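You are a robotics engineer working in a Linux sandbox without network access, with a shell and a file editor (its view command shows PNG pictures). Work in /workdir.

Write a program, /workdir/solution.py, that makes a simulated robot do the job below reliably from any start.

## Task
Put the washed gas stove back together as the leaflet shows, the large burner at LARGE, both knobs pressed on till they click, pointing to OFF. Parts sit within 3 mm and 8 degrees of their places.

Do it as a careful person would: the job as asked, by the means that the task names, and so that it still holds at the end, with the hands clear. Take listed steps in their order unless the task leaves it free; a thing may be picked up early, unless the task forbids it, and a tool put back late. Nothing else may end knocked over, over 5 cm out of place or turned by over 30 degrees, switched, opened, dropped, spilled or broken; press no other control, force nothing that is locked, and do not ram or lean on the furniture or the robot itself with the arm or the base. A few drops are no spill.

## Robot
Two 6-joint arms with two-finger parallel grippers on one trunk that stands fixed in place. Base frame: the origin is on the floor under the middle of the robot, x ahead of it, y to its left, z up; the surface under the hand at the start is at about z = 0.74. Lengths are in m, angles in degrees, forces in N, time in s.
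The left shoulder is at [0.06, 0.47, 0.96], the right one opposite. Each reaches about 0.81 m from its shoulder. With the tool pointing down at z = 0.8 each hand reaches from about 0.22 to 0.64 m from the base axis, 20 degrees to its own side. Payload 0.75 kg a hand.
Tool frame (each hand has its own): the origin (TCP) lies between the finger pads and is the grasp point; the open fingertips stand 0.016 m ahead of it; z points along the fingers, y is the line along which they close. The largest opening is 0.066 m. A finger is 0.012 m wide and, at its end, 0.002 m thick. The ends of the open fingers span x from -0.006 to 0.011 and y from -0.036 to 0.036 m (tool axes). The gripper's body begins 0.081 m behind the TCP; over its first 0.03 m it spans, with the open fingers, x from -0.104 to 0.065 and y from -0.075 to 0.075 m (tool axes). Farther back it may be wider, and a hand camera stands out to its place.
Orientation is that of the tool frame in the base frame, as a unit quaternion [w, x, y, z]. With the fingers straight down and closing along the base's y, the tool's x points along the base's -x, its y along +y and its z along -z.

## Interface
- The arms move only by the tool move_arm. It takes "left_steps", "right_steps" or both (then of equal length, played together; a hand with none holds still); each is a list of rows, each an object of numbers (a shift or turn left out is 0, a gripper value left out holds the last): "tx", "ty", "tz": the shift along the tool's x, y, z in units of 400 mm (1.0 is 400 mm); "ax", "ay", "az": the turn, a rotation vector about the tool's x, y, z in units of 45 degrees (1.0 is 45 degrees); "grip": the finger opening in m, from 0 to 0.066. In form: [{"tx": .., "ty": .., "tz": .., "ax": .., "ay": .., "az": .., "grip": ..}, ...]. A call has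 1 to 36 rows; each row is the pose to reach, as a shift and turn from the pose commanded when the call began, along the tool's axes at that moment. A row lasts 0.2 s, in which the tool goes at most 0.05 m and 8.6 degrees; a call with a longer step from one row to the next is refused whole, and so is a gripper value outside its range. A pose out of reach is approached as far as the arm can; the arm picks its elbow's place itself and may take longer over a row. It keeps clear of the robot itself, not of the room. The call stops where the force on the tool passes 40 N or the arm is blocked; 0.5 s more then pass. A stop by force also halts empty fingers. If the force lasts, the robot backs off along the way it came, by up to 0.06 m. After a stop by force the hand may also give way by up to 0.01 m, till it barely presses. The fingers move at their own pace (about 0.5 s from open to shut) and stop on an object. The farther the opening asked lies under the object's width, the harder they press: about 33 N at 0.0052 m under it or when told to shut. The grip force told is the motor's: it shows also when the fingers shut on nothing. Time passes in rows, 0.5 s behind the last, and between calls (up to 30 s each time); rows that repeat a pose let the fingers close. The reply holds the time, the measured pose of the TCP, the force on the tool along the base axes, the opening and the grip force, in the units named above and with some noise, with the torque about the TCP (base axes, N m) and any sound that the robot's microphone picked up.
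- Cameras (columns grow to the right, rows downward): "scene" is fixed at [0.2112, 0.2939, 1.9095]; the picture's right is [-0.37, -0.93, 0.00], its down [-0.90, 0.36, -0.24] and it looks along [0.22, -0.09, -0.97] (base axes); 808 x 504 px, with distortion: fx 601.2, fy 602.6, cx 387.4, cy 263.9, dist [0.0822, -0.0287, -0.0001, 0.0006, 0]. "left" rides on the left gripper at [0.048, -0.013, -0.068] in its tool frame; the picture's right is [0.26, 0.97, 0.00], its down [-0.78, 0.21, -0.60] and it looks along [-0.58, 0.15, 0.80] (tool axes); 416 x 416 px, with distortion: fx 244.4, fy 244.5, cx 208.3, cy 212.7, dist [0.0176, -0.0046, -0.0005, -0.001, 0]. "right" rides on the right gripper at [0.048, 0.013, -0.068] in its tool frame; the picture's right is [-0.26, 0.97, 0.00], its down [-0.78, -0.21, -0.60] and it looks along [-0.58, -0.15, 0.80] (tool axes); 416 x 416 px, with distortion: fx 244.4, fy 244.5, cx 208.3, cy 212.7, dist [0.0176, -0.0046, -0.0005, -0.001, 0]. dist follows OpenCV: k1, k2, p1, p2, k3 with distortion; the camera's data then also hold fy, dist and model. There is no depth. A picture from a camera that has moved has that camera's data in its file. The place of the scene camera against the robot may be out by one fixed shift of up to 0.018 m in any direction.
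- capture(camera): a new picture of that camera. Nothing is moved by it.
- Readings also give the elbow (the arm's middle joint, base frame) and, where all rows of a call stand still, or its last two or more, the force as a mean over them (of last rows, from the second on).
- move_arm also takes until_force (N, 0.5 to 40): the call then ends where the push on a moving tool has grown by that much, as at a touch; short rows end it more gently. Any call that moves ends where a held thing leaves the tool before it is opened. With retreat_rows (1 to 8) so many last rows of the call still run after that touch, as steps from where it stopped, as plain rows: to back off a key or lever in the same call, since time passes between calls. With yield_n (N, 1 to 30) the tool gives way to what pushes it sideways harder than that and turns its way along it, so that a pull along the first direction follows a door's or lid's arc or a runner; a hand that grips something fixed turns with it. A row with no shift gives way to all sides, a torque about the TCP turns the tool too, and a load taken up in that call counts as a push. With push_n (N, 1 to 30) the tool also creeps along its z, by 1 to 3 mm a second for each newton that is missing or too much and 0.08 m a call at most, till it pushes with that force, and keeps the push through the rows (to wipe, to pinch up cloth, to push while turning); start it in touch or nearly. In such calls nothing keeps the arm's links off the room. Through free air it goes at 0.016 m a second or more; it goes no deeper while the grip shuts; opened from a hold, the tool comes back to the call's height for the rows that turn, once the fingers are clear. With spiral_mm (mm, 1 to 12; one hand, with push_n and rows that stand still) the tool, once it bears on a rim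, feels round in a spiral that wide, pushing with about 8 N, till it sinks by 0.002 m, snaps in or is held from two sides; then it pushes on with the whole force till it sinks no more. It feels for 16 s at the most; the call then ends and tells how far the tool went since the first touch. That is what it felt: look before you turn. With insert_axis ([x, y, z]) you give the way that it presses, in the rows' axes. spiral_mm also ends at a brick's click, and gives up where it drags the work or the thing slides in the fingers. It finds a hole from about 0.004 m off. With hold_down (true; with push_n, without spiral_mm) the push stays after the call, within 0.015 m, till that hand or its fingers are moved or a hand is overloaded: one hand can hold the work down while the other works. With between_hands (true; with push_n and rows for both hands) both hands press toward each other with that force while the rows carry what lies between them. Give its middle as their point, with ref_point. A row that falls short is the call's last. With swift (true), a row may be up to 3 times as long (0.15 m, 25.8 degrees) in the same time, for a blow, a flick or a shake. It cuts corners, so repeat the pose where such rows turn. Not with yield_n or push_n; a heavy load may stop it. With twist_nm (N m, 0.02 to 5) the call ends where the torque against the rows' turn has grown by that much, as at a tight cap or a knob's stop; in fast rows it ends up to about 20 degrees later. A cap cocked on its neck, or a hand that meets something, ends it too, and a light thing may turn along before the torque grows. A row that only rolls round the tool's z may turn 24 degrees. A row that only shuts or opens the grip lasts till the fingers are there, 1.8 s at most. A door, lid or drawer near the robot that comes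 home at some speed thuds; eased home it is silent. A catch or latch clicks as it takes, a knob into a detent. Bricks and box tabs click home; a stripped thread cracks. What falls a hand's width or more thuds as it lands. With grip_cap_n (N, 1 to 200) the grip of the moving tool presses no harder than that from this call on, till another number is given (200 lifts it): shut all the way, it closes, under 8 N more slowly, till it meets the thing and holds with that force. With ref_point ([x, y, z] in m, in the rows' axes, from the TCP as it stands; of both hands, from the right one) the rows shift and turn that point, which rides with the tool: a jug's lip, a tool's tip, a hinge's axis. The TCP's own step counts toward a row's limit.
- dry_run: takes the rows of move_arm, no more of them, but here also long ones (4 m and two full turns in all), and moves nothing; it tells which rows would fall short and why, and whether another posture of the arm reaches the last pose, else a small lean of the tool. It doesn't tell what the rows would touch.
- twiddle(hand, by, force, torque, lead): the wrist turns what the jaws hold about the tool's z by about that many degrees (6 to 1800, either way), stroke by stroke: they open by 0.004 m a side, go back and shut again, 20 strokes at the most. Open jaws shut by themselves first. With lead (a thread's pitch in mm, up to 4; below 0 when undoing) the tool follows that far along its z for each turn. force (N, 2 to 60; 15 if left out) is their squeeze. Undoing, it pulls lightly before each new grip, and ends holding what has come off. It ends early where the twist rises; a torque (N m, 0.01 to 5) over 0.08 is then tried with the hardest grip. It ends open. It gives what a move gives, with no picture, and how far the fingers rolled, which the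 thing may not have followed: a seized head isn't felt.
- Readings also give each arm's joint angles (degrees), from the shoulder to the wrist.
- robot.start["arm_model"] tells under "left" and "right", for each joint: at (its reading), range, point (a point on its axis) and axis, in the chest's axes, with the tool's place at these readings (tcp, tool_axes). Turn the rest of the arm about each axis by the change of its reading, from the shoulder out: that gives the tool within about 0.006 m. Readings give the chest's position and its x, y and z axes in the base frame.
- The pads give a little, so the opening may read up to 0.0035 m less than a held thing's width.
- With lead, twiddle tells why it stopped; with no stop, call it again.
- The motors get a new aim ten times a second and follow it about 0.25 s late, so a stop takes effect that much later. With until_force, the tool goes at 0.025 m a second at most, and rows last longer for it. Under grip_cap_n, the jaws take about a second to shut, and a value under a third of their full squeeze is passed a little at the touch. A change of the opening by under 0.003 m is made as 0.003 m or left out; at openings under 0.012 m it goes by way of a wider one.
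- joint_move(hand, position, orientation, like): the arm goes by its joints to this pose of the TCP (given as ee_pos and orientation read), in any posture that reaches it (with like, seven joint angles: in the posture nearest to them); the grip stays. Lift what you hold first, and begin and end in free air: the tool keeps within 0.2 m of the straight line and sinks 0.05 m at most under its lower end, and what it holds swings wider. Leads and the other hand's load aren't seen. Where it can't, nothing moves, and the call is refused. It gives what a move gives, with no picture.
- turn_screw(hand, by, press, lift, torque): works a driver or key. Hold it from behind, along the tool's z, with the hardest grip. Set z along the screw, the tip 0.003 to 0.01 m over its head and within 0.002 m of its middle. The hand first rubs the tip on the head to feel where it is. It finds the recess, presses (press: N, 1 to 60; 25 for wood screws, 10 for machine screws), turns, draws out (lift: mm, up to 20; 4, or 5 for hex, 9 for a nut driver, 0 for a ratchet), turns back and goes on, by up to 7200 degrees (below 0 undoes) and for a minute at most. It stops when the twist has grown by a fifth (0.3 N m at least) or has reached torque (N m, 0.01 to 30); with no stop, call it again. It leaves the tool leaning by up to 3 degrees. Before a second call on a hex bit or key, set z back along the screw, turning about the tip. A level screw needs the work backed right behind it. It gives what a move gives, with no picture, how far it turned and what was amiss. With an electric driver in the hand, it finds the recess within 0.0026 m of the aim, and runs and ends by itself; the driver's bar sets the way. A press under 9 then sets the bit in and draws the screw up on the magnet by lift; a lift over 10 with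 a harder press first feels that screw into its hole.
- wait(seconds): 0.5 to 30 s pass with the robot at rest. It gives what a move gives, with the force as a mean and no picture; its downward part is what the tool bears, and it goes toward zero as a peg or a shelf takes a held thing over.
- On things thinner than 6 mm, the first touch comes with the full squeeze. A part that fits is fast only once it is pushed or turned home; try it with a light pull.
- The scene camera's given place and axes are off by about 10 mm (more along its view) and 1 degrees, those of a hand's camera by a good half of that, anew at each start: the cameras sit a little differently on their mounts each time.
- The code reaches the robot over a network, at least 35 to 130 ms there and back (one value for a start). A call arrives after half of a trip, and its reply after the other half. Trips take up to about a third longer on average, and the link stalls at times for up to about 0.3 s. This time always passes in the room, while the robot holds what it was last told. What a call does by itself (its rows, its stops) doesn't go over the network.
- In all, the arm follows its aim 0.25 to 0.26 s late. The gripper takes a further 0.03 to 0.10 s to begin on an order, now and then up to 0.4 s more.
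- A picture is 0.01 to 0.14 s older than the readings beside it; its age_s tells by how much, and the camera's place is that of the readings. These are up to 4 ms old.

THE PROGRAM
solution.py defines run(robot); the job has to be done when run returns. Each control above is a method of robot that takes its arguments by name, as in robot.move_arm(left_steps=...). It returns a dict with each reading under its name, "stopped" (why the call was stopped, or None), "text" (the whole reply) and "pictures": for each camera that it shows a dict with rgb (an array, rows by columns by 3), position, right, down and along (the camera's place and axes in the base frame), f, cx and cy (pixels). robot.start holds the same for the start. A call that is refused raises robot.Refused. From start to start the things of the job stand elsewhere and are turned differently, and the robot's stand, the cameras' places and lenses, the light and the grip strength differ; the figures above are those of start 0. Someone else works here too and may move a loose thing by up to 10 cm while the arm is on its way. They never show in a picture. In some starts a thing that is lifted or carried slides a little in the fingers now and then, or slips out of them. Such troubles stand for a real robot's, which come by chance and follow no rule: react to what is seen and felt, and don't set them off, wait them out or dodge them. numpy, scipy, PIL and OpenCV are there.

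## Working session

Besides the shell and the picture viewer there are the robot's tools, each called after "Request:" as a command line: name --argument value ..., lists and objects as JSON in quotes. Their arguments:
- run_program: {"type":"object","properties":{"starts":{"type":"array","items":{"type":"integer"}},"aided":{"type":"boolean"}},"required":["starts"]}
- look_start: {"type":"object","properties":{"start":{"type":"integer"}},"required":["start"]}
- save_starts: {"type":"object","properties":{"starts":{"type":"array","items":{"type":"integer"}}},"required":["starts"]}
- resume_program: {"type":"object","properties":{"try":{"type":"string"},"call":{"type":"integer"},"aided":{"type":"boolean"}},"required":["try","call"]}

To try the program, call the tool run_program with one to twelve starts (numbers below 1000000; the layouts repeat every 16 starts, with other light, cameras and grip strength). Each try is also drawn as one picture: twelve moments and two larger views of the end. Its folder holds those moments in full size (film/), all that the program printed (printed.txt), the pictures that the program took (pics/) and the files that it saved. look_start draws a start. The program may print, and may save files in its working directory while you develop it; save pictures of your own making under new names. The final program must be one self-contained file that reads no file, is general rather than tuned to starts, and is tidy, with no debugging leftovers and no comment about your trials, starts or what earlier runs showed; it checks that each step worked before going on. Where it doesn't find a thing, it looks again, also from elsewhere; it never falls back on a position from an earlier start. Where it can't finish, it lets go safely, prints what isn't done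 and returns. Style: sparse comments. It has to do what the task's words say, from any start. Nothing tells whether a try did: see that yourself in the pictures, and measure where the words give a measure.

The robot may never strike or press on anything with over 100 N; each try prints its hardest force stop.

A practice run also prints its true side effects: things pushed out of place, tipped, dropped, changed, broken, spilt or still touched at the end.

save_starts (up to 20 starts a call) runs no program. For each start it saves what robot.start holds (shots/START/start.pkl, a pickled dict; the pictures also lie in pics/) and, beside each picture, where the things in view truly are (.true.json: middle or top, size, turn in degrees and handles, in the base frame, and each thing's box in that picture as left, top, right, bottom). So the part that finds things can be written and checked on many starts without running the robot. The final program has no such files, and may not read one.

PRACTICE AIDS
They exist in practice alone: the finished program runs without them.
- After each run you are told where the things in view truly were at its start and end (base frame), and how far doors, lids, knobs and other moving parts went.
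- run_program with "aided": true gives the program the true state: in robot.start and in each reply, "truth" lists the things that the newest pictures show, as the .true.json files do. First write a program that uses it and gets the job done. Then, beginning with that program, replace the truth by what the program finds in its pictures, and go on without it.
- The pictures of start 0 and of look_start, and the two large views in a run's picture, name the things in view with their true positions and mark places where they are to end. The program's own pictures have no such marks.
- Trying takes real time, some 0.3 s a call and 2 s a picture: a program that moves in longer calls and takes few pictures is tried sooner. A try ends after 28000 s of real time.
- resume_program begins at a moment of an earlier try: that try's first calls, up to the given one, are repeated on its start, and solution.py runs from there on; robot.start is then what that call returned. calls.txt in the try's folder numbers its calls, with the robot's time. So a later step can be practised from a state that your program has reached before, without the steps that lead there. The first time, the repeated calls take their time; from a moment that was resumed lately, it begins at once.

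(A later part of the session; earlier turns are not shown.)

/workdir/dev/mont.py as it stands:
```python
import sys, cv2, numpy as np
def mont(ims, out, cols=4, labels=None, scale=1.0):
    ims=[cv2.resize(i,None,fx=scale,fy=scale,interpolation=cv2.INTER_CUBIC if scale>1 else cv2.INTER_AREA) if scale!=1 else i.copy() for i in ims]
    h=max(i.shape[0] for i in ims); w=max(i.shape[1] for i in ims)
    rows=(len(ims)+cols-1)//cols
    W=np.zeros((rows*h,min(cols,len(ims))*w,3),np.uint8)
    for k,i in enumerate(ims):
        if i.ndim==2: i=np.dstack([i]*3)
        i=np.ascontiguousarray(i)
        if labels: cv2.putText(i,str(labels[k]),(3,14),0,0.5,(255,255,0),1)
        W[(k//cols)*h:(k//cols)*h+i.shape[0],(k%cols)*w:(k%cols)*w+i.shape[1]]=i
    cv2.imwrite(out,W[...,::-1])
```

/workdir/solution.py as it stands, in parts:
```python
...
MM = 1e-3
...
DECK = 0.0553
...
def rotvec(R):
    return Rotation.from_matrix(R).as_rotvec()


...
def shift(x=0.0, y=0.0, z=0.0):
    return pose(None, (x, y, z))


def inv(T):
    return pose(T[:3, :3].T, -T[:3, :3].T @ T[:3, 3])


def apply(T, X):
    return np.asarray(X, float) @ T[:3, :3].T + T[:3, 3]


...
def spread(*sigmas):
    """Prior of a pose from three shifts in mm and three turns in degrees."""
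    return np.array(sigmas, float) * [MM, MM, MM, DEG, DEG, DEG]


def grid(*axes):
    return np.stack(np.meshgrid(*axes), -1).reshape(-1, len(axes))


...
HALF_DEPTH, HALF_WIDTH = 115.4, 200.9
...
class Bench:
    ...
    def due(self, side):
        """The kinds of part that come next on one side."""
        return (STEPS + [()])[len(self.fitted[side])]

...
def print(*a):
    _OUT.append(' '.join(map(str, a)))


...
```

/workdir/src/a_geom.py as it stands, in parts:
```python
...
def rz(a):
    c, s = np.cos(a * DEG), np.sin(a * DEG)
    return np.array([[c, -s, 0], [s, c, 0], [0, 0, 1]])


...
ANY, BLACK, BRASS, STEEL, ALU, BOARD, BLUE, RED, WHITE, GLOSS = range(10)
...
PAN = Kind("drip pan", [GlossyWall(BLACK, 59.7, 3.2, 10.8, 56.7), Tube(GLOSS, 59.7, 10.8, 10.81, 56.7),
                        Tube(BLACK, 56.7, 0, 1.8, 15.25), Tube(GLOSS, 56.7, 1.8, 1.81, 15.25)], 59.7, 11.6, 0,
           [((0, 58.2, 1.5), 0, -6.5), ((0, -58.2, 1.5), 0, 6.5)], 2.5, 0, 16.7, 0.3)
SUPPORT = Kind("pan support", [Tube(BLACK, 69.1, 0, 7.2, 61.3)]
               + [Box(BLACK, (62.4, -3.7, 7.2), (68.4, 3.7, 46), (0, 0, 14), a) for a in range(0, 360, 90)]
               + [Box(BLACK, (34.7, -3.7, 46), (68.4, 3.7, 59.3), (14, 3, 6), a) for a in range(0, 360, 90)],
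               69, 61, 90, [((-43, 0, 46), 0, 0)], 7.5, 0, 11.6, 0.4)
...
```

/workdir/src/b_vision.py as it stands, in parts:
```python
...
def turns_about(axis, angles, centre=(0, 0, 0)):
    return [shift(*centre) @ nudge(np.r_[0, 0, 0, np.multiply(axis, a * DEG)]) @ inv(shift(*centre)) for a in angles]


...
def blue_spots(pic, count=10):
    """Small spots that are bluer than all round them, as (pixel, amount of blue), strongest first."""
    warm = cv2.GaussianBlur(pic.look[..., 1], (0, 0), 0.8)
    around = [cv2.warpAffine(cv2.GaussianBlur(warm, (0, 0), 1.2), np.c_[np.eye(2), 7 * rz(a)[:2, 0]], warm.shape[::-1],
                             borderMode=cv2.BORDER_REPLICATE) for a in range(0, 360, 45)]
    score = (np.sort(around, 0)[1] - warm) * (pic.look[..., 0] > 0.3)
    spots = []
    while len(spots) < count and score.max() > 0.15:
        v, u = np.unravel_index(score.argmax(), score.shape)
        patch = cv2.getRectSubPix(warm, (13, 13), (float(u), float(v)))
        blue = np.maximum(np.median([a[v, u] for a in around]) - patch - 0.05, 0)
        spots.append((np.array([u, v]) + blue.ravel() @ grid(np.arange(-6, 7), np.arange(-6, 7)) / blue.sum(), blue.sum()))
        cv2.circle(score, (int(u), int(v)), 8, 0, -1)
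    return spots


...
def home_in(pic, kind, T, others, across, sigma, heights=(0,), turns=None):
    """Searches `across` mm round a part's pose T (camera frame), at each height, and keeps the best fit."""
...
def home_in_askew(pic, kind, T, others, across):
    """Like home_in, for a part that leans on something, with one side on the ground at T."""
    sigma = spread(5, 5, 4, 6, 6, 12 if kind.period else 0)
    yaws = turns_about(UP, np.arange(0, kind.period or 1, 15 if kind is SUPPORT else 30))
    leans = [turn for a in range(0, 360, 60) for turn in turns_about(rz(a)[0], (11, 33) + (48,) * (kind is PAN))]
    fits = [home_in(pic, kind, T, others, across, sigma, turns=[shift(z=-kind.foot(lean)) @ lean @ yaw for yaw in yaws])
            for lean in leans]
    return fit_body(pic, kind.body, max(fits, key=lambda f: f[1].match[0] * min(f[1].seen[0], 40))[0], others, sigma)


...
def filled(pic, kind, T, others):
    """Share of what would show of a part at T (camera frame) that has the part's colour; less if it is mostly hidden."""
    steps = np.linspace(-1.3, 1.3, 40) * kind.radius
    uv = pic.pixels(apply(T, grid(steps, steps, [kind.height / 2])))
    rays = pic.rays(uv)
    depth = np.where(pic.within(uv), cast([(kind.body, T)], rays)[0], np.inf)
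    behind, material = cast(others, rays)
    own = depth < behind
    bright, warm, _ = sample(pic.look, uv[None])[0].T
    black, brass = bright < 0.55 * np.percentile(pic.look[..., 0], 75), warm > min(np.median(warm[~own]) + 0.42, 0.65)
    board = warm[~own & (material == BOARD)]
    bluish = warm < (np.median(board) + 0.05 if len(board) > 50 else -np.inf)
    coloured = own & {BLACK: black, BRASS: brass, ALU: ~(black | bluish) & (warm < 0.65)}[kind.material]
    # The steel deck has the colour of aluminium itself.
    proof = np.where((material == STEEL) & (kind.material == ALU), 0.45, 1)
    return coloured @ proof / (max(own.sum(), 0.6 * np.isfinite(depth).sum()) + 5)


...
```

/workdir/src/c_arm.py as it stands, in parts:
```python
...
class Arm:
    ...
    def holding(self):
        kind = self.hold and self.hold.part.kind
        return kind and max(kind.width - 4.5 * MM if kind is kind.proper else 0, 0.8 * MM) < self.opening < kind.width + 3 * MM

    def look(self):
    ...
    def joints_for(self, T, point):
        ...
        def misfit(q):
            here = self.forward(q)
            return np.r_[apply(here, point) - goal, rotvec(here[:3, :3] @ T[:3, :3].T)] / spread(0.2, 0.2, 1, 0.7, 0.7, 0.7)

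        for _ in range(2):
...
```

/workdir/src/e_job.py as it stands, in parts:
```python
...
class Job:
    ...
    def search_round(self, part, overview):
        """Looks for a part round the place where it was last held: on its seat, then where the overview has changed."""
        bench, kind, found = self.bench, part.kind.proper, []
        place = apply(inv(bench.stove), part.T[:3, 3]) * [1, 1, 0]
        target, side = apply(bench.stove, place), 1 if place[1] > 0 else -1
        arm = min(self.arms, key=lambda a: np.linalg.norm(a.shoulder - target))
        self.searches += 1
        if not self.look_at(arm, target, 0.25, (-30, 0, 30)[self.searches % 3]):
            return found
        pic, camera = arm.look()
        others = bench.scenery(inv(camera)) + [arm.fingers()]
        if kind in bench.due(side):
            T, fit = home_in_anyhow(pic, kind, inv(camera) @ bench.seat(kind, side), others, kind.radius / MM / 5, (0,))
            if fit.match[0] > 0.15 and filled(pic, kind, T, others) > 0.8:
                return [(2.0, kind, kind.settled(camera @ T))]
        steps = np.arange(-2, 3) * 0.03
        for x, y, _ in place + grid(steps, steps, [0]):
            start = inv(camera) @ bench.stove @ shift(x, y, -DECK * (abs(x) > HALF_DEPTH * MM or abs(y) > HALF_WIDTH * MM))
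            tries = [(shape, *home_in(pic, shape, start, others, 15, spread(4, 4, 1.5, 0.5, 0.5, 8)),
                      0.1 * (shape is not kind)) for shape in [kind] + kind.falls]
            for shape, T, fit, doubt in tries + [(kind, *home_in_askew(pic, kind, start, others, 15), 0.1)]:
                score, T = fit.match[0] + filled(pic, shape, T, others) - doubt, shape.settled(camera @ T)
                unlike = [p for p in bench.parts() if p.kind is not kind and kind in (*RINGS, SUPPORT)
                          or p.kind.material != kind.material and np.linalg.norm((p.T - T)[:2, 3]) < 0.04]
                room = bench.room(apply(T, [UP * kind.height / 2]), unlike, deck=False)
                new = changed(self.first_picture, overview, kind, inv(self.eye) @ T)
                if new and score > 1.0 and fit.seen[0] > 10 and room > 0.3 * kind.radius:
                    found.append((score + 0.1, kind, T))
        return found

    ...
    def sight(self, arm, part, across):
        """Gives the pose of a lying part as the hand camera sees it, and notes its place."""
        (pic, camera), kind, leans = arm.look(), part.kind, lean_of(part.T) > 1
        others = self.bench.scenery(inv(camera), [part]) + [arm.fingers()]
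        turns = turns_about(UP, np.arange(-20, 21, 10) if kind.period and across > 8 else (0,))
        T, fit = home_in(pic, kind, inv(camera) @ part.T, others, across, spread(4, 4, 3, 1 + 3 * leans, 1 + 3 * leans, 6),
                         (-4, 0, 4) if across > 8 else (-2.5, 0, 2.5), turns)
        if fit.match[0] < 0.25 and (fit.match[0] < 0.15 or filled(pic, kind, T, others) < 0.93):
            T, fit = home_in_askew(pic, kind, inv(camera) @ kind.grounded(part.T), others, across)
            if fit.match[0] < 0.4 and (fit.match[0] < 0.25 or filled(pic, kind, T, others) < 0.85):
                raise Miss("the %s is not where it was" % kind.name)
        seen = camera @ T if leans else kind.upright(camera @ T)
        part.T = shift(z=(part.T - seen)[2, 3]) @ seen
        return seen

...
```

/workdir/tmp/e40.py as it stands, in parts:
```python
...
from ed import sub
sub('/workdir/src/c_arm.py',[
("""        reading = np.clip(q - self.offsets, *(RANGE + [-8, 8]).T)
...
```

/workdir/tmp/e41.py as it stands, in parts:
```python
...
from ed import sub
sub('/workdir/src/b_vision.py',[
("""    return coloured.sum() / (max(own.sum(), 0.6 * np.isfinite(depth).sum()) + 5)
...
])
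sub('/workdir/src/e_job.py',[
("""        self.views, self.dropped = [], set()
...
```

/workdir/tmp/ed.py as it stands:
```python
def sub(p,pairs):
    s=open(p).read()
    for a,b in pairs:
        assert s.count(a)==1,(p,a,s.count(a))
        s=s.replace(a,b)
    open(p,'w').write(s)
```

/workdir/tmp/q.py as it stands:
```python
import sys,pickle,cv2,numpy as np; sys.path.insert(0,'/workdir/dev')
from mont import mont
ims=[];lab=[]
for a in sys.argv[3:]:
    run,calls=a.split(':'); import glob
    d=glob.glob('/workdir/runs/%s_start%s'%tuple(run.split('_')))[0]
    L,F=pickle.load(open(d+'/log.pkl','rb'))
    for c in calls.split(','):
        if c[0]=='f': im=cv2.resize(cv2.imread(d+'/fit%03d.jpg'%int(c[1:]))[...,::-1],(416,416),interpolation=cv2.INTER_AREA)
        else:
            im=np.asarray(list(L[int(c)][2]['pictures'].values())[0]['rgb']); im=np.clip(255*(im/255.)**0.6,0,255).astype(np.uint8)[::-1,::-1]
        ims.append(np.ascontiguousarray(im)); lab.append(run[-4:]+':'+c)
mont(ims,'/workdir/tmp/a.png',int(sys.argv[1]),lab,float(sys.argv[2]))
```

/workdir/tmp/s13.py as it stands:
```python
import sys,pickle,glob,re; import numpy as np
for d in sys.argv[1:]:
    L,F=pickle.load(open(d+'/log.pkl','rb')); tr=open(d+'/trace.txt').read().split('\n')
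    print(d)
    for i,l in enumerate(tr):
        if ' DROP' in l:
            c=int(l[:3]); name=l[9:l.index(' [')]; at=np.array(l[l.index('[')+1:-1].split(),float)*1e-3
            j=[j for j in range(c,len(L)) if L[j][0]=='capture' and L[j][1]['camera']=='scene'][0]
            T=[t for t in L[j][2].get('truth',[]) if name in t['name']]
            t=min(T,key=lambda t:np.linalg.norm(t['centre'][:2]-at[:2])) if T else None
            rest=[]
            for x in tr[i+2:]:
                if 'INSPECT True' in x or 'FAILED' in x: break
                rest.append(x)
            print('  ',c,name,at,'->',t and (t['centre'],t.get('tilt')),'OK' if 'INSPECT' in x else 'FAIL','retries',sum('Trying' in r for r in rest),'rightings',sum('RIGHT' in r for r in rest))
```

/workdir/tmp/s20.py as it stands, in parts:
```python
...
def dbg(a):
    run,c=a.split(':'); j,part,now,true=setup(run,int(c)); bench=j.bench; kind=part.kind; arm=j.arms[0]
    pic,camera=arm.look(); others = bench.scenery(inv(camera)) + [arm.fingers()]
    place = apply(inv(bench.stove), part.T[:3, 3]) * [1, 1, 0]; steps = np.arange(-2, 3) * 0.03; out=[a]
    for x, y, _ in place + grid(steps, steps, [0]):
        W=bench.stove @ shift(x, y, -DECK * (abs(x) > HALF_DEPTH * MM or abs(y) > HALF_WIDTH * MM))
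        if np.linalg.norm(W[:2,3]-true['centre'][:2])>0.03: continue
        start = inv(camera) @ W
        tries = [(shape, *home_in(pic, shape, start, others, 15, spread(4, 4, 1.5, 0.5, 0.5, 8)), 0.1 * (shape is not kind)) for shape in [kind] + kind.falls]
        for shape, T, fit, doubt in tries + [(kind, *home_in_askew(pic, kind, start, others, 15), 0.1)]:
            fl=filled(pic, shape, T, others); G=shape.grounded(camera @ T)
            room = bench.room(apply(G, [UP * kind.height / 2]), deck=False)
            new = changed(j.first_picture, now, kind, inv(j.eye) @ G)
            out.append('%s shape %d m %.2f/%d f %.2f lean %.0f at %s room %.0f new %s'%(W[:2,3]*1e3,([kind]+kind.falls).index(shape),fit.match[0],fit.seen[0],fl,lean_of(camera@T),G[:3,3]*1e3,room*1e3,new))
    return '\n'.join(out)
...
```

```bash
cd /workdir; python3 tmp/s13.py runs/037_*; grep -n -E "DROP|SEARCH|EXAMINE|RIGHT|Trying|FAILED|PICK|MISS" runs/037_start5626/trace.txt | tail -32 | cut -c1-200; echo; grep -n -E "DROP|SEARCH|EXAMINE|RIGHT|Trying|FAILED|PICK|MISS" runs/037_start5622/trace.txt | cut -c1-170 | tail -62
```

```text
runs/037_start5622
   78 drip pan [ 0.5161 -0.1159  0.8676] -> ([0.511, -0.131, 0.752], 0) OK retries 0 rightings 0
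   129 large burner base [0.6254 0.2365 0.8463] -> ([0.593, 0.235, 0.827], 61) OK retries 2 rightings 2
   391 large burner cap [0.5586 0.2469 0.877 ] -> ([0.544, 0.253, 0.811], 13) FAIL retries 11 rightings 0
   672 pan support [ 0.5389 -0.0366  0.8851] -> ([0.529, -0.026, 0.838], 6) OK retries 0 rightings 0
   747 knob [0.3851 0.2415 0.8875] -> ([0.375, 0.258, 0.758], 0) FAIL retries 1 rightings 0
runs/037_start5626
   51 drip pan [0.6091 0.3749 0.8516] -> ([0.602, 0.402, 0.788], 43) OK retries 0 rightings 0
   126 drip pan [ 6.097e-01 -8.000e-04  8.599e-01] -> ([0.603, -0.001, 0.807], 0) OK retries 0 rightings 0
   300 small flame ring [0.627  0.1021 0.8726] -> ([0.608, 0.107, 0.814], 21) OK retries 0 rightings 0
   401 pan support [0.6827 0.2815 0.8675] -> ([0.676, 0.276, 0.831], 0) OK retries 0 rightings 0
   486 pan support [0.6482 0.0365 0.8982] -> ([0.639, 0.031, 0.855], 22) FAIL retries 3 rightings 0
92:Trying again: the small burner base is not where it was
94:233 PICK small burner base left tilt 45 t=710
105:263 PICK large flame ring left tilt 24 t=781
116:287 PICK small flame ring left tilt 45 t=841
121:300 DROP small flame ring [627.  102.1 872.6]
122:Trying again: dropped
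123:309 SEARCH small flame ring [627.  102.1 872.6] [(1.64, [609.0, 111.0, 807.0])]
125:311   EXAMINE small flame ring -> 0 lean 21 [613.4 108.6 811.2] 
126:311 PICK small flame ring left tilt 45 t=946
136:335 PICK large burner cap left tilt 24 t=1014
148:365 PICK small burner cap left tilt 45 t=1089
159:390 PICK pan support left tilt 24 t=1153
164:401 DROP pan support [682.7 281.5 867.5]
165:Trying again: dropped
166:410 SEARCH pan support [682.7 281.5 867.5] [(2.0, [681.0, 279.0, 801.0])]
168:412   EXAMINE pan support -> 0 lean 1 [681.2 275.7 801.6] 
169:412 PICK pan support left tilt 24 t=1227
183:453   EXAMINE pan support -> 0 lean 0 [ 726.4 -160.   745.5] 
184:453 PICK pan support right tilt 50 t=1350
191:471   EXAMINE pan support -> 0 lean 0 [ 428.8 -143.2  747.2] 
192:471 PICK pan support left tilt 35 t=1397
197:486 DROP pan support [648.2  36.5 898.2]
198:Trying again: dropped
199:495 SEARCH pan support [648.2  36.5 898.2] []
201:Trying again: the pan support was not found
202:522 SEARCH pan support [648.2  36.5 898.2] [(1.12, [662.0, 34.0, 801.0])]
204:542   EXAMINE pan support -> 0 lean 0 [662.   34.  801.1] KEPT
205:542 PICK pan support left tilt 40 t=1698
206:547   MISS sight the pan support is not where it was m 0.24/369
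207:Trying again: the pan support is not where it was
208:556 SEARCH pan support [648.2  36.5 898.2] []
210:Trying again: the pan support was not found

167:443 SEARCH large burner cap [558.6 246.9 877. ] [(2.0, [628.0, 236.0, 834.0])]
169:445   EXAMINE large burner cap -> 0 lean 0 [617.8 235.7 831.5] 
170:445 PICK large burner cap left tilt 24 t=1482
173:451   MISS sight the large burner cap is not where it was m 0.24/130
174:Trying again: the large burner cap is not where it was
175:459 SEARCH large burner cap [558.6 246.9 877. ] [(2.0, [625.0, 238.0, 834.0])]
177:461   EXAMINE large burner cap -> 0 lean 0 [615.8 231.2 832.8] 
178:461 PICK large burner cap left tilt 24 t=1534
183:474   MISS sight the large burner cap is not where it was m 0.33/138
184:Trying again: the large burner cap is not where it was
185:482 SEARCH large burner cap [558.6 246.9 877. ] [(2.0, [628.0, 239.0, 834.0])]
187:484   EXAMINE large burner cap -> 0 lean 0 [627.7 239.  834.2] KEPT
188:484 PICK large burner cap left tilt 24 t=1592
191:491   MISS sight the large burner cap is not where it was m 0.27/105
192:Trying again: the large burner cap is not where it was
193:499 SEARCH large burner cap [558.6 246.9 877. ] [(2.0, [630.0, 237.0, 839.0])]
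195:501   EXAMINE large burner cap -> 0 lean 0 [630.2 236.6 838.7] KEPT
196:501 PICK large burner cap left tilt 24 t=1647
199:508   MISS sight the large burner cap is not where it was m 0.26/123
200:Trying again: the large burner cap is not where it was
201:516 SEARCH large burner cap [558.6 246.9 877. ] [(2.0, [628.0, 239.0, 834.0])]
203:518   EXAMINE large burner cap -> 0 lean 1 [615.8 232.3 832. ] 
204:518 PICK large burner cap left tilt 24 t=1702
207:524   MISS sight the large burner cap is not where it was m 0.27/124
208:Trying again: the large burner cap is not where it was
209:532 SEARCH large burner cap [558.6 246.9 877. ] [(2.0, [623.0, 240.0, 836.0])]
211:534   EXAMINE large burner cap -> 0 lean 33 [639.7 221.1 846.5] 
212:534 PICK large burner cap left tilt 40 t=1749
214:539   MISS sight the large burner cap is not where it was m 0.38/94
215:Trying again: the large burner cap is not where it was
216:547 SEARCH large burner cap [558.6 246.9 877. ] [(2.0, [627.0, 236.0, 834.0])]
218:549   EXAMINE large burner cap -> 0 lean 0 [626.8 235.6 833.9] KEPT
219:549 PICK large burner cap left tilt 24 t=1800
222:556   MISS sight the large burner cap is not where it was m 0.20/130
223:Trying again: the large burner cap is not where it was
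224:564 SEARCH large burner cap [558.6 246.9 877. ] [(2.0, [627.0, 238.0, 834.0])]
226:566   EXAMINE large burner cap -> 0 lean 0 [627.4 238.2 834.2] KEPT
227:566 PICK large burner cap left tilt 24 t=1853
231:576   MISS sight the large burner cap is not where it was m 0.27/119
232:Trying again: the large burner cap is not where it was
233:584 SEARCH large burner cap [558.6 246.9 877. ] [(2.0, [628.0, 239.0, 834.0])]
235:586   EXAMINE large burner cap -> 0 lean 1 [622.8 238.6 828.8] 
236:586 PICK large burner cap left tilt 24 t=1909
239:593   MISS sight the large burner cap is not where it was m 0.24/121
240:Trying again: the large burner cap is not where it was
241:601 SEARCH large burner cap [558.6 246.9 877. ] [(2.0, [631.0, 237.0, 839.0])]
243:FAILED large burner cap the large burner cap could not be fitted
244:601 PICK small burner cap left tilt 35 t=1954
256:633 PICK pan support right tilt 18 t=2021
263:655 PICK pan support left tilt 30 t=2081
268:672 DROP pan support [538.9 -36.6 885.1]
269:Trying again: dropped
270:681 SEARCH pan support [538.9 -36.6 885.1] [(1.59, [534.0, -32.0, 801.0])]
272:706   EXAMINE pan support -> 0 lean 6 [539.  -30.5 806.5] 
273:706 PICK pan support left tilt 30 t=2292
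285:733 PICK knob left tilt 18 t=2356
291:747 DROP knob [385.1 241.5 887.5]
292:Trying again: dropped
293:755 SEARCH knob [385.1 241.5 887.5] [(1.93, [382.0, 251.0, 746.0])]
295:778   EXAMINE knob -> 0 lean 1 [378.7 255.3 745. ] 
296:778 PICK knob left tilt 18 t=2588
302:Trying again: the left arm was stopped: stopped in row 6 (left hand): the held thing left the tool; the commanded pose is now the measured one
```

```bash
cd /workdir; grep -n -E "SEARCH large burner cap" runs/037_start5622/trace.txt | head -3 | cut -c1-200; python3 tmp/q.py 4 0.5 037_5622:400 037_5622:443 037_5626:495 037_5626:522; ls tmp/a.png
```

```text
149:399 SEARCH large burner cap [558.6 246.9 877. ] [(2.0, [628.0, 239.0, 834.0])]
158:423 SEARCH large burner cap [558.6 246.9 877. ] [(2.0, [627.0, 240.0, 835.0])]
167:443 SEARCH large burner cap [558.6 246.9 877. ] [(2.0, [628.0, 236.0, 834.0])]
tmp/a.pngTraceback (most recent call last):
  File "/workdir/tmp/q.py", line 11, in <module>
    im=np.asarray(list(L[int(c)][2]['pictures'].values())[0]['rgb']); im=np.clip(255*(im/255.)**0.6,0,255).astype(np.uint8)[::-1,::-1]
                  ~~~~~~~~~~~~~~~~~~~~~~~~~~~~~~~~~~~~~~~^^^
IndexError: list index out of range
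```

```bash
cd /workdir; python3 tmp/q.py 4 0.8 037_5622:399 037_5622:423 037_5626:495 037_5626:522; ls -la tmp/a.png
```

```text
-rw-r--r-- 1 agent agent 631037 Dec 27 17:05 tmp/a.png
```

View /workdir/tmp/a.png

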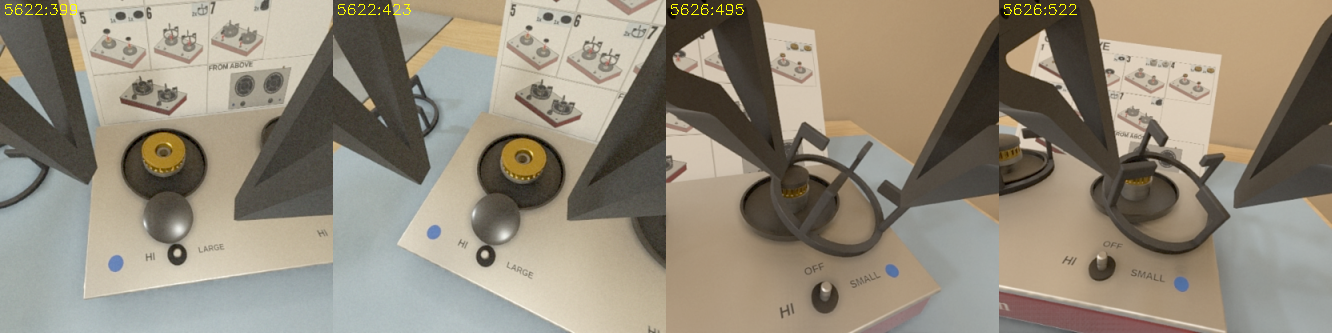

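```bash
cd /workdir; cat > tmp/e42.py <<'EOF'
import sys; sys.path.insert(0,'/workdir/tmp')
from ed import sub
sub('/workdir/src/b_vision.py',[
("{BLACK: black, BRASS: brass, ALU:","{BLACK: black & ~brass, BRASS: brass, ALU:"),
])
EOF
python3 tmp/e42.py; export OMP_NUM_THREADS=1 OPENBLAS_NUM_THREADS=1; sed -i 's/G=shape.grounded/G=shape.settled/; s/>0.03: continue/>0.035: continue/' tmp/s20.py; time python3 tmp/s19.py 037_5622:399 037_5622:423; time python3 tmp/s20.py 037_5626:495 037_5626:522
```

```text
037_5622:399 large burner cap true [0.544, 0.253, 0.811] tilt 13 | [(1.58, [551.0, 246.0, 802.0])]  25s
037_5622:423 large burner cap true [0.544, 0.253, 0.811] tilt 13 | [(1.59, [551.0, 248.0, 801.0])]  25s
037_5626:495
[618.16   6.54] shape 0 m 0.11/394 f 0.53 lean 0 at [635.95   5.88 801.37] room 25 new True
[618.16   6.54] shape 0 m 0.20/345 f 0.29 lean 34 at [625.75  15.97 837.75] room 50 new True
[648.16   6.5 ] shape 0 m 0.18/357 f 0.65 lean 0 at [657.55  22.57 801.18] room 19 new True
[648.16   6.5 ] shape 0 m 0.29/400 f 0.67 lean 33 at [662.36  23.1  837.61] room 50 new True
[618.2   36.54] shape 0 m 0.06/387 f 0.44 lean 0 at [631.13  18.4  801.09] room 19 new True
[618.2   36.54] shape 0 m 0.19/391 f 0.50 lean 12 at [639.95  25.97 801.06] room 19 new True
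[648.2  36.5] shape 0 m 0.18/349 f 0.66 lean 0 at [658.63  25.81 801.35] room 19 new True
[648.2  36.5] shape 0 m 0.25/401 f 0.63 lean 14 at [651.86  25.33 796.02] room 14 new True
037_5626:522
[618.16   6.54] shape 0 m 0.06/394 f 0.43 lean 0 at [631.65  19.88 801.51] room 19 new True
[618.16   6.54] shape 0 m 0.17/355 f 0.27 lean 34 at [632.95  13.17 837.03] room 49 new True
[648.16   6.5 ] shape 0 m 0.13/343 f 0.66 lean 0 at [660.88  23.13 801.17] room 19 new True
[648.16   6.5 ] shape 0 m 0.25/363 f 0.67 lean 6 at [650.78  28.99 806.96] room 25 new True
[618.2   36.54] shape 0 m 0.07/312 f 0.54 lean 0 at [633.03  47.51 801.2 ] room 19 new True
[618.2   36.54] shape 0 m 0.17/383 f 0.52 lean 32 at [628.51  50.14 840.86] room 46 new True
[648.2  36.5] shape 0 m 0.28/298 f 0.71 lean 0 at [661.78  33.86 801.33] room 19 new True
[648.2  36.5] shape 0 m 0.34/353 f 0.76 lean 14 at [652.43  34.8  800.65] room 18 new True
real	0m26.239s
user	0m50.346s
sys	0m0.446s

real	0m26.641s
user	0m51.224s
sys	0m0.454s
```

```bash
cd /workdir; cat > tmp/e43.py <<'EOF'
import sys; sys.path.insert(0,'/workdir/tmp')
from ed import sub
sub('/workdir/src/b_vision.py',[
("""    leans = [turn for a in range(0, 360, 60) for turn in turns_about(rz(a)[0], (11, 33) + (48,) * (kind is PAN))]
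""","""    angles = {PAN: (11, 33, 48), SUPPORT: (9, 22, 35)}.get(kind, (11, 33))
    leans = [turn for k, angle in enumerate(angles) for a in range(30 * k, 360 + 30 * k, 60)
             for turn in turns_about(rz(a)[0], [angle])]
"""),
])
EOF
cp src/b_vision.py tmp/b_037.py; python3 tmp/e43.py; export OMP_NUM_THREADS=1 OPENBLAS_NUM_THREADS=1;  time python3 tmp/s20.py 037_5626:495 037_5626:522 | grep -v "lean 0 "; cp src/b_vision.py tmp/b_stag.py; sed -i 's/range(30 \* k, 360 + 30 \* k, 60)/range(0, 360, 60)/' src/b_vision.py;  python3 tmp/s20.py 037_5626:495 037_5626:522 | grep -v "lean 0 "
```

```text
037_5626:495
[618.16   6.54] shape 0 m 0.19/349 f 0.46 lean 17 at [637.21  17.7  822.73] room 39 new True
[648.16   6.5 ] shape 0 m 0.27/386 f 0.64 lean 18 at [660.39  25.86 811.73] room 28 new True
[618.2   36.54] shape 0 m 0.18/354 f 0.50 lean 32 at [637.35  16.41 837.22] room 50 new True
[648.2  36.5] shape 0 m 0.72/504 f 0.94 lean 22 at [650.68  41.36 827.81] room 37 new True
037_5626:522
[618.16   6.54] shape 0 m 0.16/468 f 0.34 lean 34 at [621.81  17.13 840.93] room 53 new True
[648.16   6.5 ] shape 0 m 0.25/363 f 0.66 lean 6 at [650.88  28.97 806.76] room 24 new True
[618.2   36.54] shape 0 m 0.20/434 f 0.64 lean 23 at [631.89  45.66 831.13] room 46 new True
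[648.2  36.5] shape 0 m 0.80/387 f 0.95 lean 22 at [650.88  42.68 828.51] room 36 new True
037_5626:495
[618.16   6.54] shape 0 m 0.20/347 f 0.27 lean 34 at [625.1   16.47 838.28] room 51 new True
[648.16   6.5 ] shape 0 m 0.27/386 f 0.64 lean 18 at [660.39  25.86 811.73] room 28 new True
[618.2   36.54] shape 0 m 0.22/478 f 0.57 lean 23 at [637.79  51.2  827.11] room 41 new True
[648.2  36.5] shape 0 m 0.41/511 f 0.77 lean 22 at [652.95  37.69 829.15] room 38 new True
037_5626:522
[618.16   6.54] shape 0 m 0.16/468 f 0.34 lean 34 at [621.81  17.13 840.93] room 53 new True
[648.16   6.5 ] shape 0 m 0.25/363 f 0.66 lean 6 at [650.88  28.97 806.76] room 24 new True
[618.2   36.54] shape 0 m 0.20/449 f 0.56 lean 27 at [631.21  46.56 829.76] room 44 new True
[648.2  36.5] shape 0 m 0.80/387 f 0.95 lean 22 at [650.89  42.67 828.5 ] room 36 new True
real	0m42.271s
user	1m20.904s
sys	0m0.404s
```

```bash
cd /workdir; cp tmp/b_037.py src/b_vision.py; cat > tmp/e44.py <<'EOF'
import sys; sys.path.insert(0,'/workdir/tmp')
from ed import sub
sub('/workdir/src/b_vision.py',[
("""    leans = [turn for a in range(0, 360, 60) for turn in turns_about(rz(a)[0], (11, 33) + (48,) * (kind is PAN))]
""","""    angles = {PAN: (11, 33, 48), SUPPORT: (9, 22, 35)}.get(kind, (11, 33))
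    leans = [turn for a in range(0, 360, 60) for turn in turns_about(rz(a)[0], angles)]
"""),
])
sub('/workdir/src/e_job.py',[
("""        if kind in bench.due(side):
            T, fit = home_in_anyhow""","""        if kind in bench.due(side) and self.searches % 3:
            T, fit = home_in_anyhow"""),
])
EOF
python3 tmp/e44.py; grep -n "black & ~brass" src/b_vision.py; dev/build.sh final; awk 'length>122{print FILENAME": "FNR": "length}' solution.py; python3 - <<'EOF'
import ast,re,collections
s=open('/workdir/solution.py').read(); t=ast.parse(s)
names=collections.Counter(re.findall(r'[A-Za-z_]\w*',s))
for n in ast.walk(t):
    if isinstance(n,(ast.FunctionDef,ast.ClassDef)) and names[n.name]<2: print('unused',n.name)
    if isinstance(n,ast.Name) and isinstance(n.ctx,ast.Store) and names[n.id]<2: print('unused',n.id)
    if isinstance(n,ast.Attribute) and isinstance(n.ctx,ast.Store) and names[n.attr]<2: print('unused attr',n.attr)
print([w for w in ('open(','pickle','truth','imwrite','sleep') if w in s])
EOF
grep -n "^\s*#" solution.py | grep -v -- "-----"; cp -r src tmp/src_038; cp solution.py tmp/final_038.py
```

```text
299:    coloured = own & {BLACK: black & ~brass, BRASS: brass, ALU: ~(black | bluish) & (warm < 0.65)}[kind.material]
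1739 solution.py
solution.py: 519: 123
solution.py: 823: 127
solution.py: 951: 124
solution.py: 1370: 123
solution.py: 1412: 123
[]
111:# How each material looks: brightness, red against blue, red against green.
224:# The stove's frame: origin in the middle of its deck, x toward its back, y to its left.
301:# Radii of the circles that show on the underside of a burner base and of a cap.
324:# A pan hangs a little askew in the pinch on its rim; the hand leans so that it stays level.
338:# The leaflet's steps, each as (part for the large burner, part for the small one).
346:# A scene is a list of (body, pose in the camera's frame).
644:    # The steel deck has the colour of aluminium itself.
686:    # Where the outline does not tell a round part from its upside-down shape, its details do.
734:# For each joint, the least turn that it follows, and how far it gives for each N m, in degrees.
778:        # The weights of strains() in degrees, learnt on the way, and their covariance.
1005:        # How far the part ended from where it was seen in the fingers, when last let go on its seat.
1185:# Views of the stove for calibration: turn from the straight way, tilt, distance.
1187:# Places on the board, in the stove's frame, that each hand looks at when a part is not found.
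1451:            # From just over the ground, a part cannot be told from its shadow.
```

```bash
cd /workdir; for n in 519 823 951 1370 1412; do sed -n ${n}p solution.py; done; cat > tmp/e45.py <<'EOF'
import sys; sys.path.insert(0,'/workdir/tmp')
from ed import sub
sub('/workdir/src/c_arm.py',[
("""        kind = self.hold and self.hold.part.kind
        return kind and max(kind.width - 4.5 * MM if kind is kind.proper else 0, 0.8 * MM) < self.opening < kind.width + 3 * MM
""","""        if not self.hold:
            return False
        kind = self.hold.part.kind
        least = kind.width - 4.5 * MM if kind is kind.proper else 0
        return max(least, 0.8 * MM) < self.opening < kind.width + 3 * MM
"""),
("""            return np.r_[apply(here, point) - goal, rotvec(here[:3, :3] @ T[:3, :3].T)] / spread(0.2, 0.2, 1, 0.7, 0.7, 0.7)
""","""            off = np.r_[apply(here, point) - goal, rotvec(here[:3, :3] @ T[:3, :3].T)]
            return off / spread(0.2, 0.2, 1, 0.7, 0.7, 0.7)
"""),
])
sub('/workdir/src/b_vision.py',[
("""        spots.append((np.array([u, v]) + blue.ravel() @ grid(np.arange(-6, 7), np.arange(-6, 7)) / blue.sum(), blue.sum()))
""","""        middle = blue.ravel() @ grid(np.arange(-6, 7), np.arange(-6, 7)) / blue.sum()
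        spots.append((np.array([u, v]) + middle, blue.sum()))
"""),
])
sub('/workdir/src/e_job.py',[
("""            start = inv(camera) @ bench.stove @ shift(x, y, -DECK * (abs(x) > HALF_DEPTH * MM or abs(y) > HALF_WIDTH * MM))
""","""            off_stove = abs(x) > HALF_DEPTH * MM or abs(y) > HALF_WIDTH * MM
            start = inv(camera) @ bench.stove @ shift(x, y, -DECK * off_stove)
"""),
("""        T, fit = home_in(pic, kind, inv(camera) @ part.T, others, across, spread(4, 4, 3, 1 + 3 * leans, 1 + 3 * leans, 6),
                         (-4, 0, 4) if across > 8 else (-2.5, 0, 2.5), turns)
""","""        sigma = spread(4, 4, 3, 1 + 3 * leans, 1 + 3 * leans, 6)
        heights = (-4, 0, 4) if across > 8 else (-2.5, 0, 2.5)
        T, fit = home_in(pic, kind, inv(camera) @ part.T, others, across, sigma, heights, turns)
"""),
])
EOF
python3 tmp/e45.py; dev/build.sh final; awk 'length>122{print FILENAME": "FNR": "length}' solution.py; rm -r tmp/src_038; cp -r src tmp/src_038; cp solution.py tmp/final_038.py; cat dev/score.py | head -50
```

```text
        spots.append((np.array([u, v]) + blue.ravel() @ grid(np.arange(-6, 7), np.arange(-6, 7)) / blue.sum(), blue.sum()))
        return kind and max(kind.width - 4.5 * MM if kind is kind.proper else 0, 0.8 * MM) < self.opening < kind.width + 3 * MM
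            return np.r_[apply(here, point) - goal, rotvec(here[:3, :3] @ T[:3, :3].T)] / spread(0.2, 0.2, 1, 0.7, 0.7, 0.7)
            start = inv(camera) @ bench.stove @ shift(x, y, -DECK * (abs(x) > HALF_DEPTH * MM or abs(y) > HALF_WIDTH * MM))
        T, fit = home_in(pic, kind, inv(camera) @ part.T, others, across, spread(4, 4, 3, 1 + 3 * leans, 1 + 3 * leans, 6),
1746 solution.py
"""score.py rundirs: true errors (mm) of the fitted parts from the aided logs, beside the program's own estimates"""
import sys,pickle,glob,os; sys.path.insert(0,'/workdir/dev')
from off import *
ZM={'drip pan':.807,'burner base':.819,'flame ring':.834,'burner cap':.842,'pan support':.831,'knob':.817}
def score(d,verbose=False):
    L,F=pickle.load(open(d+'/log.pkl','rb')); S=pickle.load(open(d+'/snap.pkl','rb'))
    TR=[(i,t) for i,l in enumerate(L) for t in l[2].get('truth',[]) if l[0] in('capture','start')]
    st=[t for i,t in TR if 'gas stove' in t['name']]
    if not st: return None
    moved=np.linalg.norm(np.subtract(st[0]['centre'],st[-1]['centre']))
    st=dict(st[-1]); out=[]; rows=[]
    K=[[t['centre'][:2] for i,t in TR if 'knob' in t['name'] and abs(t['centre'][2]-.817)<.0015 and np.linalg.norm((t['centre']-(np.array(st['centre'])+rz(st['yaw']+90)@[-.0933,.1*s,0]))[:2])<.005] for s in (1,-1)]
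    if all(K):
        f=lambda x:np.r_[(x[:2]-st['centre'][:2])*1e3,x[2]-st['yaw'],*[(x[:2]+(rz(x[2]+90)@[-.0933,.1*s,0])[:2]-k[-1])*1e3/1.3 for s,k in zip((1,-1),K)]]
        x=least_squares(f,np.r_[st['centre'][:2],st['yaw']]).x; st['centre']=[x[0],x[1],st['centre'][2]]; st['yaw']=x[2]
    R=rz(st['yaw']+90)
    for kinds in STEPS:
        for k,side in zip(kinds,(1,-1)):
            ideal=np.array(st['centre'])+R@[-0.0933 if k is KNOB else 0.022,0.1*side,0]
            z=[v for n,v in ZM.items() if n in k.name][0]
            C=[t for i,t in TR if k.name in t['name'] and np.linalg.norm((t['centre']-ideal)[:2])<0.02]
            mine=[s for s in S if s['kind']==k.name and s['side']==side and s['watches']]
            if not C or not mine: out.append('   -   '); continue
            t=C[-1]; e=R.T@(t['centre']-ideal)*1e3; e[2]=(t['centre'][2]-z)*1e3
            yaw=wrap(t['yaw']-st['yaw'],k.period) if k.period else 0
            out.append('%.1f%s%s%s'%(np.hypot(*e[:2]),'z%+.0f'%e[2] if abs(e[2])>1.1 else '','y%+.0f'%yaw if abs(yaw)>2.5 else '','t%.0f'%t['tilt'] if t.get('tilt',0)>2 else ''))
            rows.append((k.name,side,e,mine[-1]))
    return out,rows,moved
if __name__=='__main__':
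    for d in sys.argv[1:]:
        r=score(d)
        if r is None: print(d,'no truth'); continue
        tr=open(d+'/trace.txt').read()
        print(os.path.basename(d),' '.join(r[0]),'| stove moved %.0f'%(r[2]*1e3),'retries',tr.count('Trying again'),'slips',tr.count('!! stopped in row')and tr.count('Trying again: the left arm was stopped')+tr.count('Trying again: the right arm was stopped'),tr.strip().split('\n')[-1])
```

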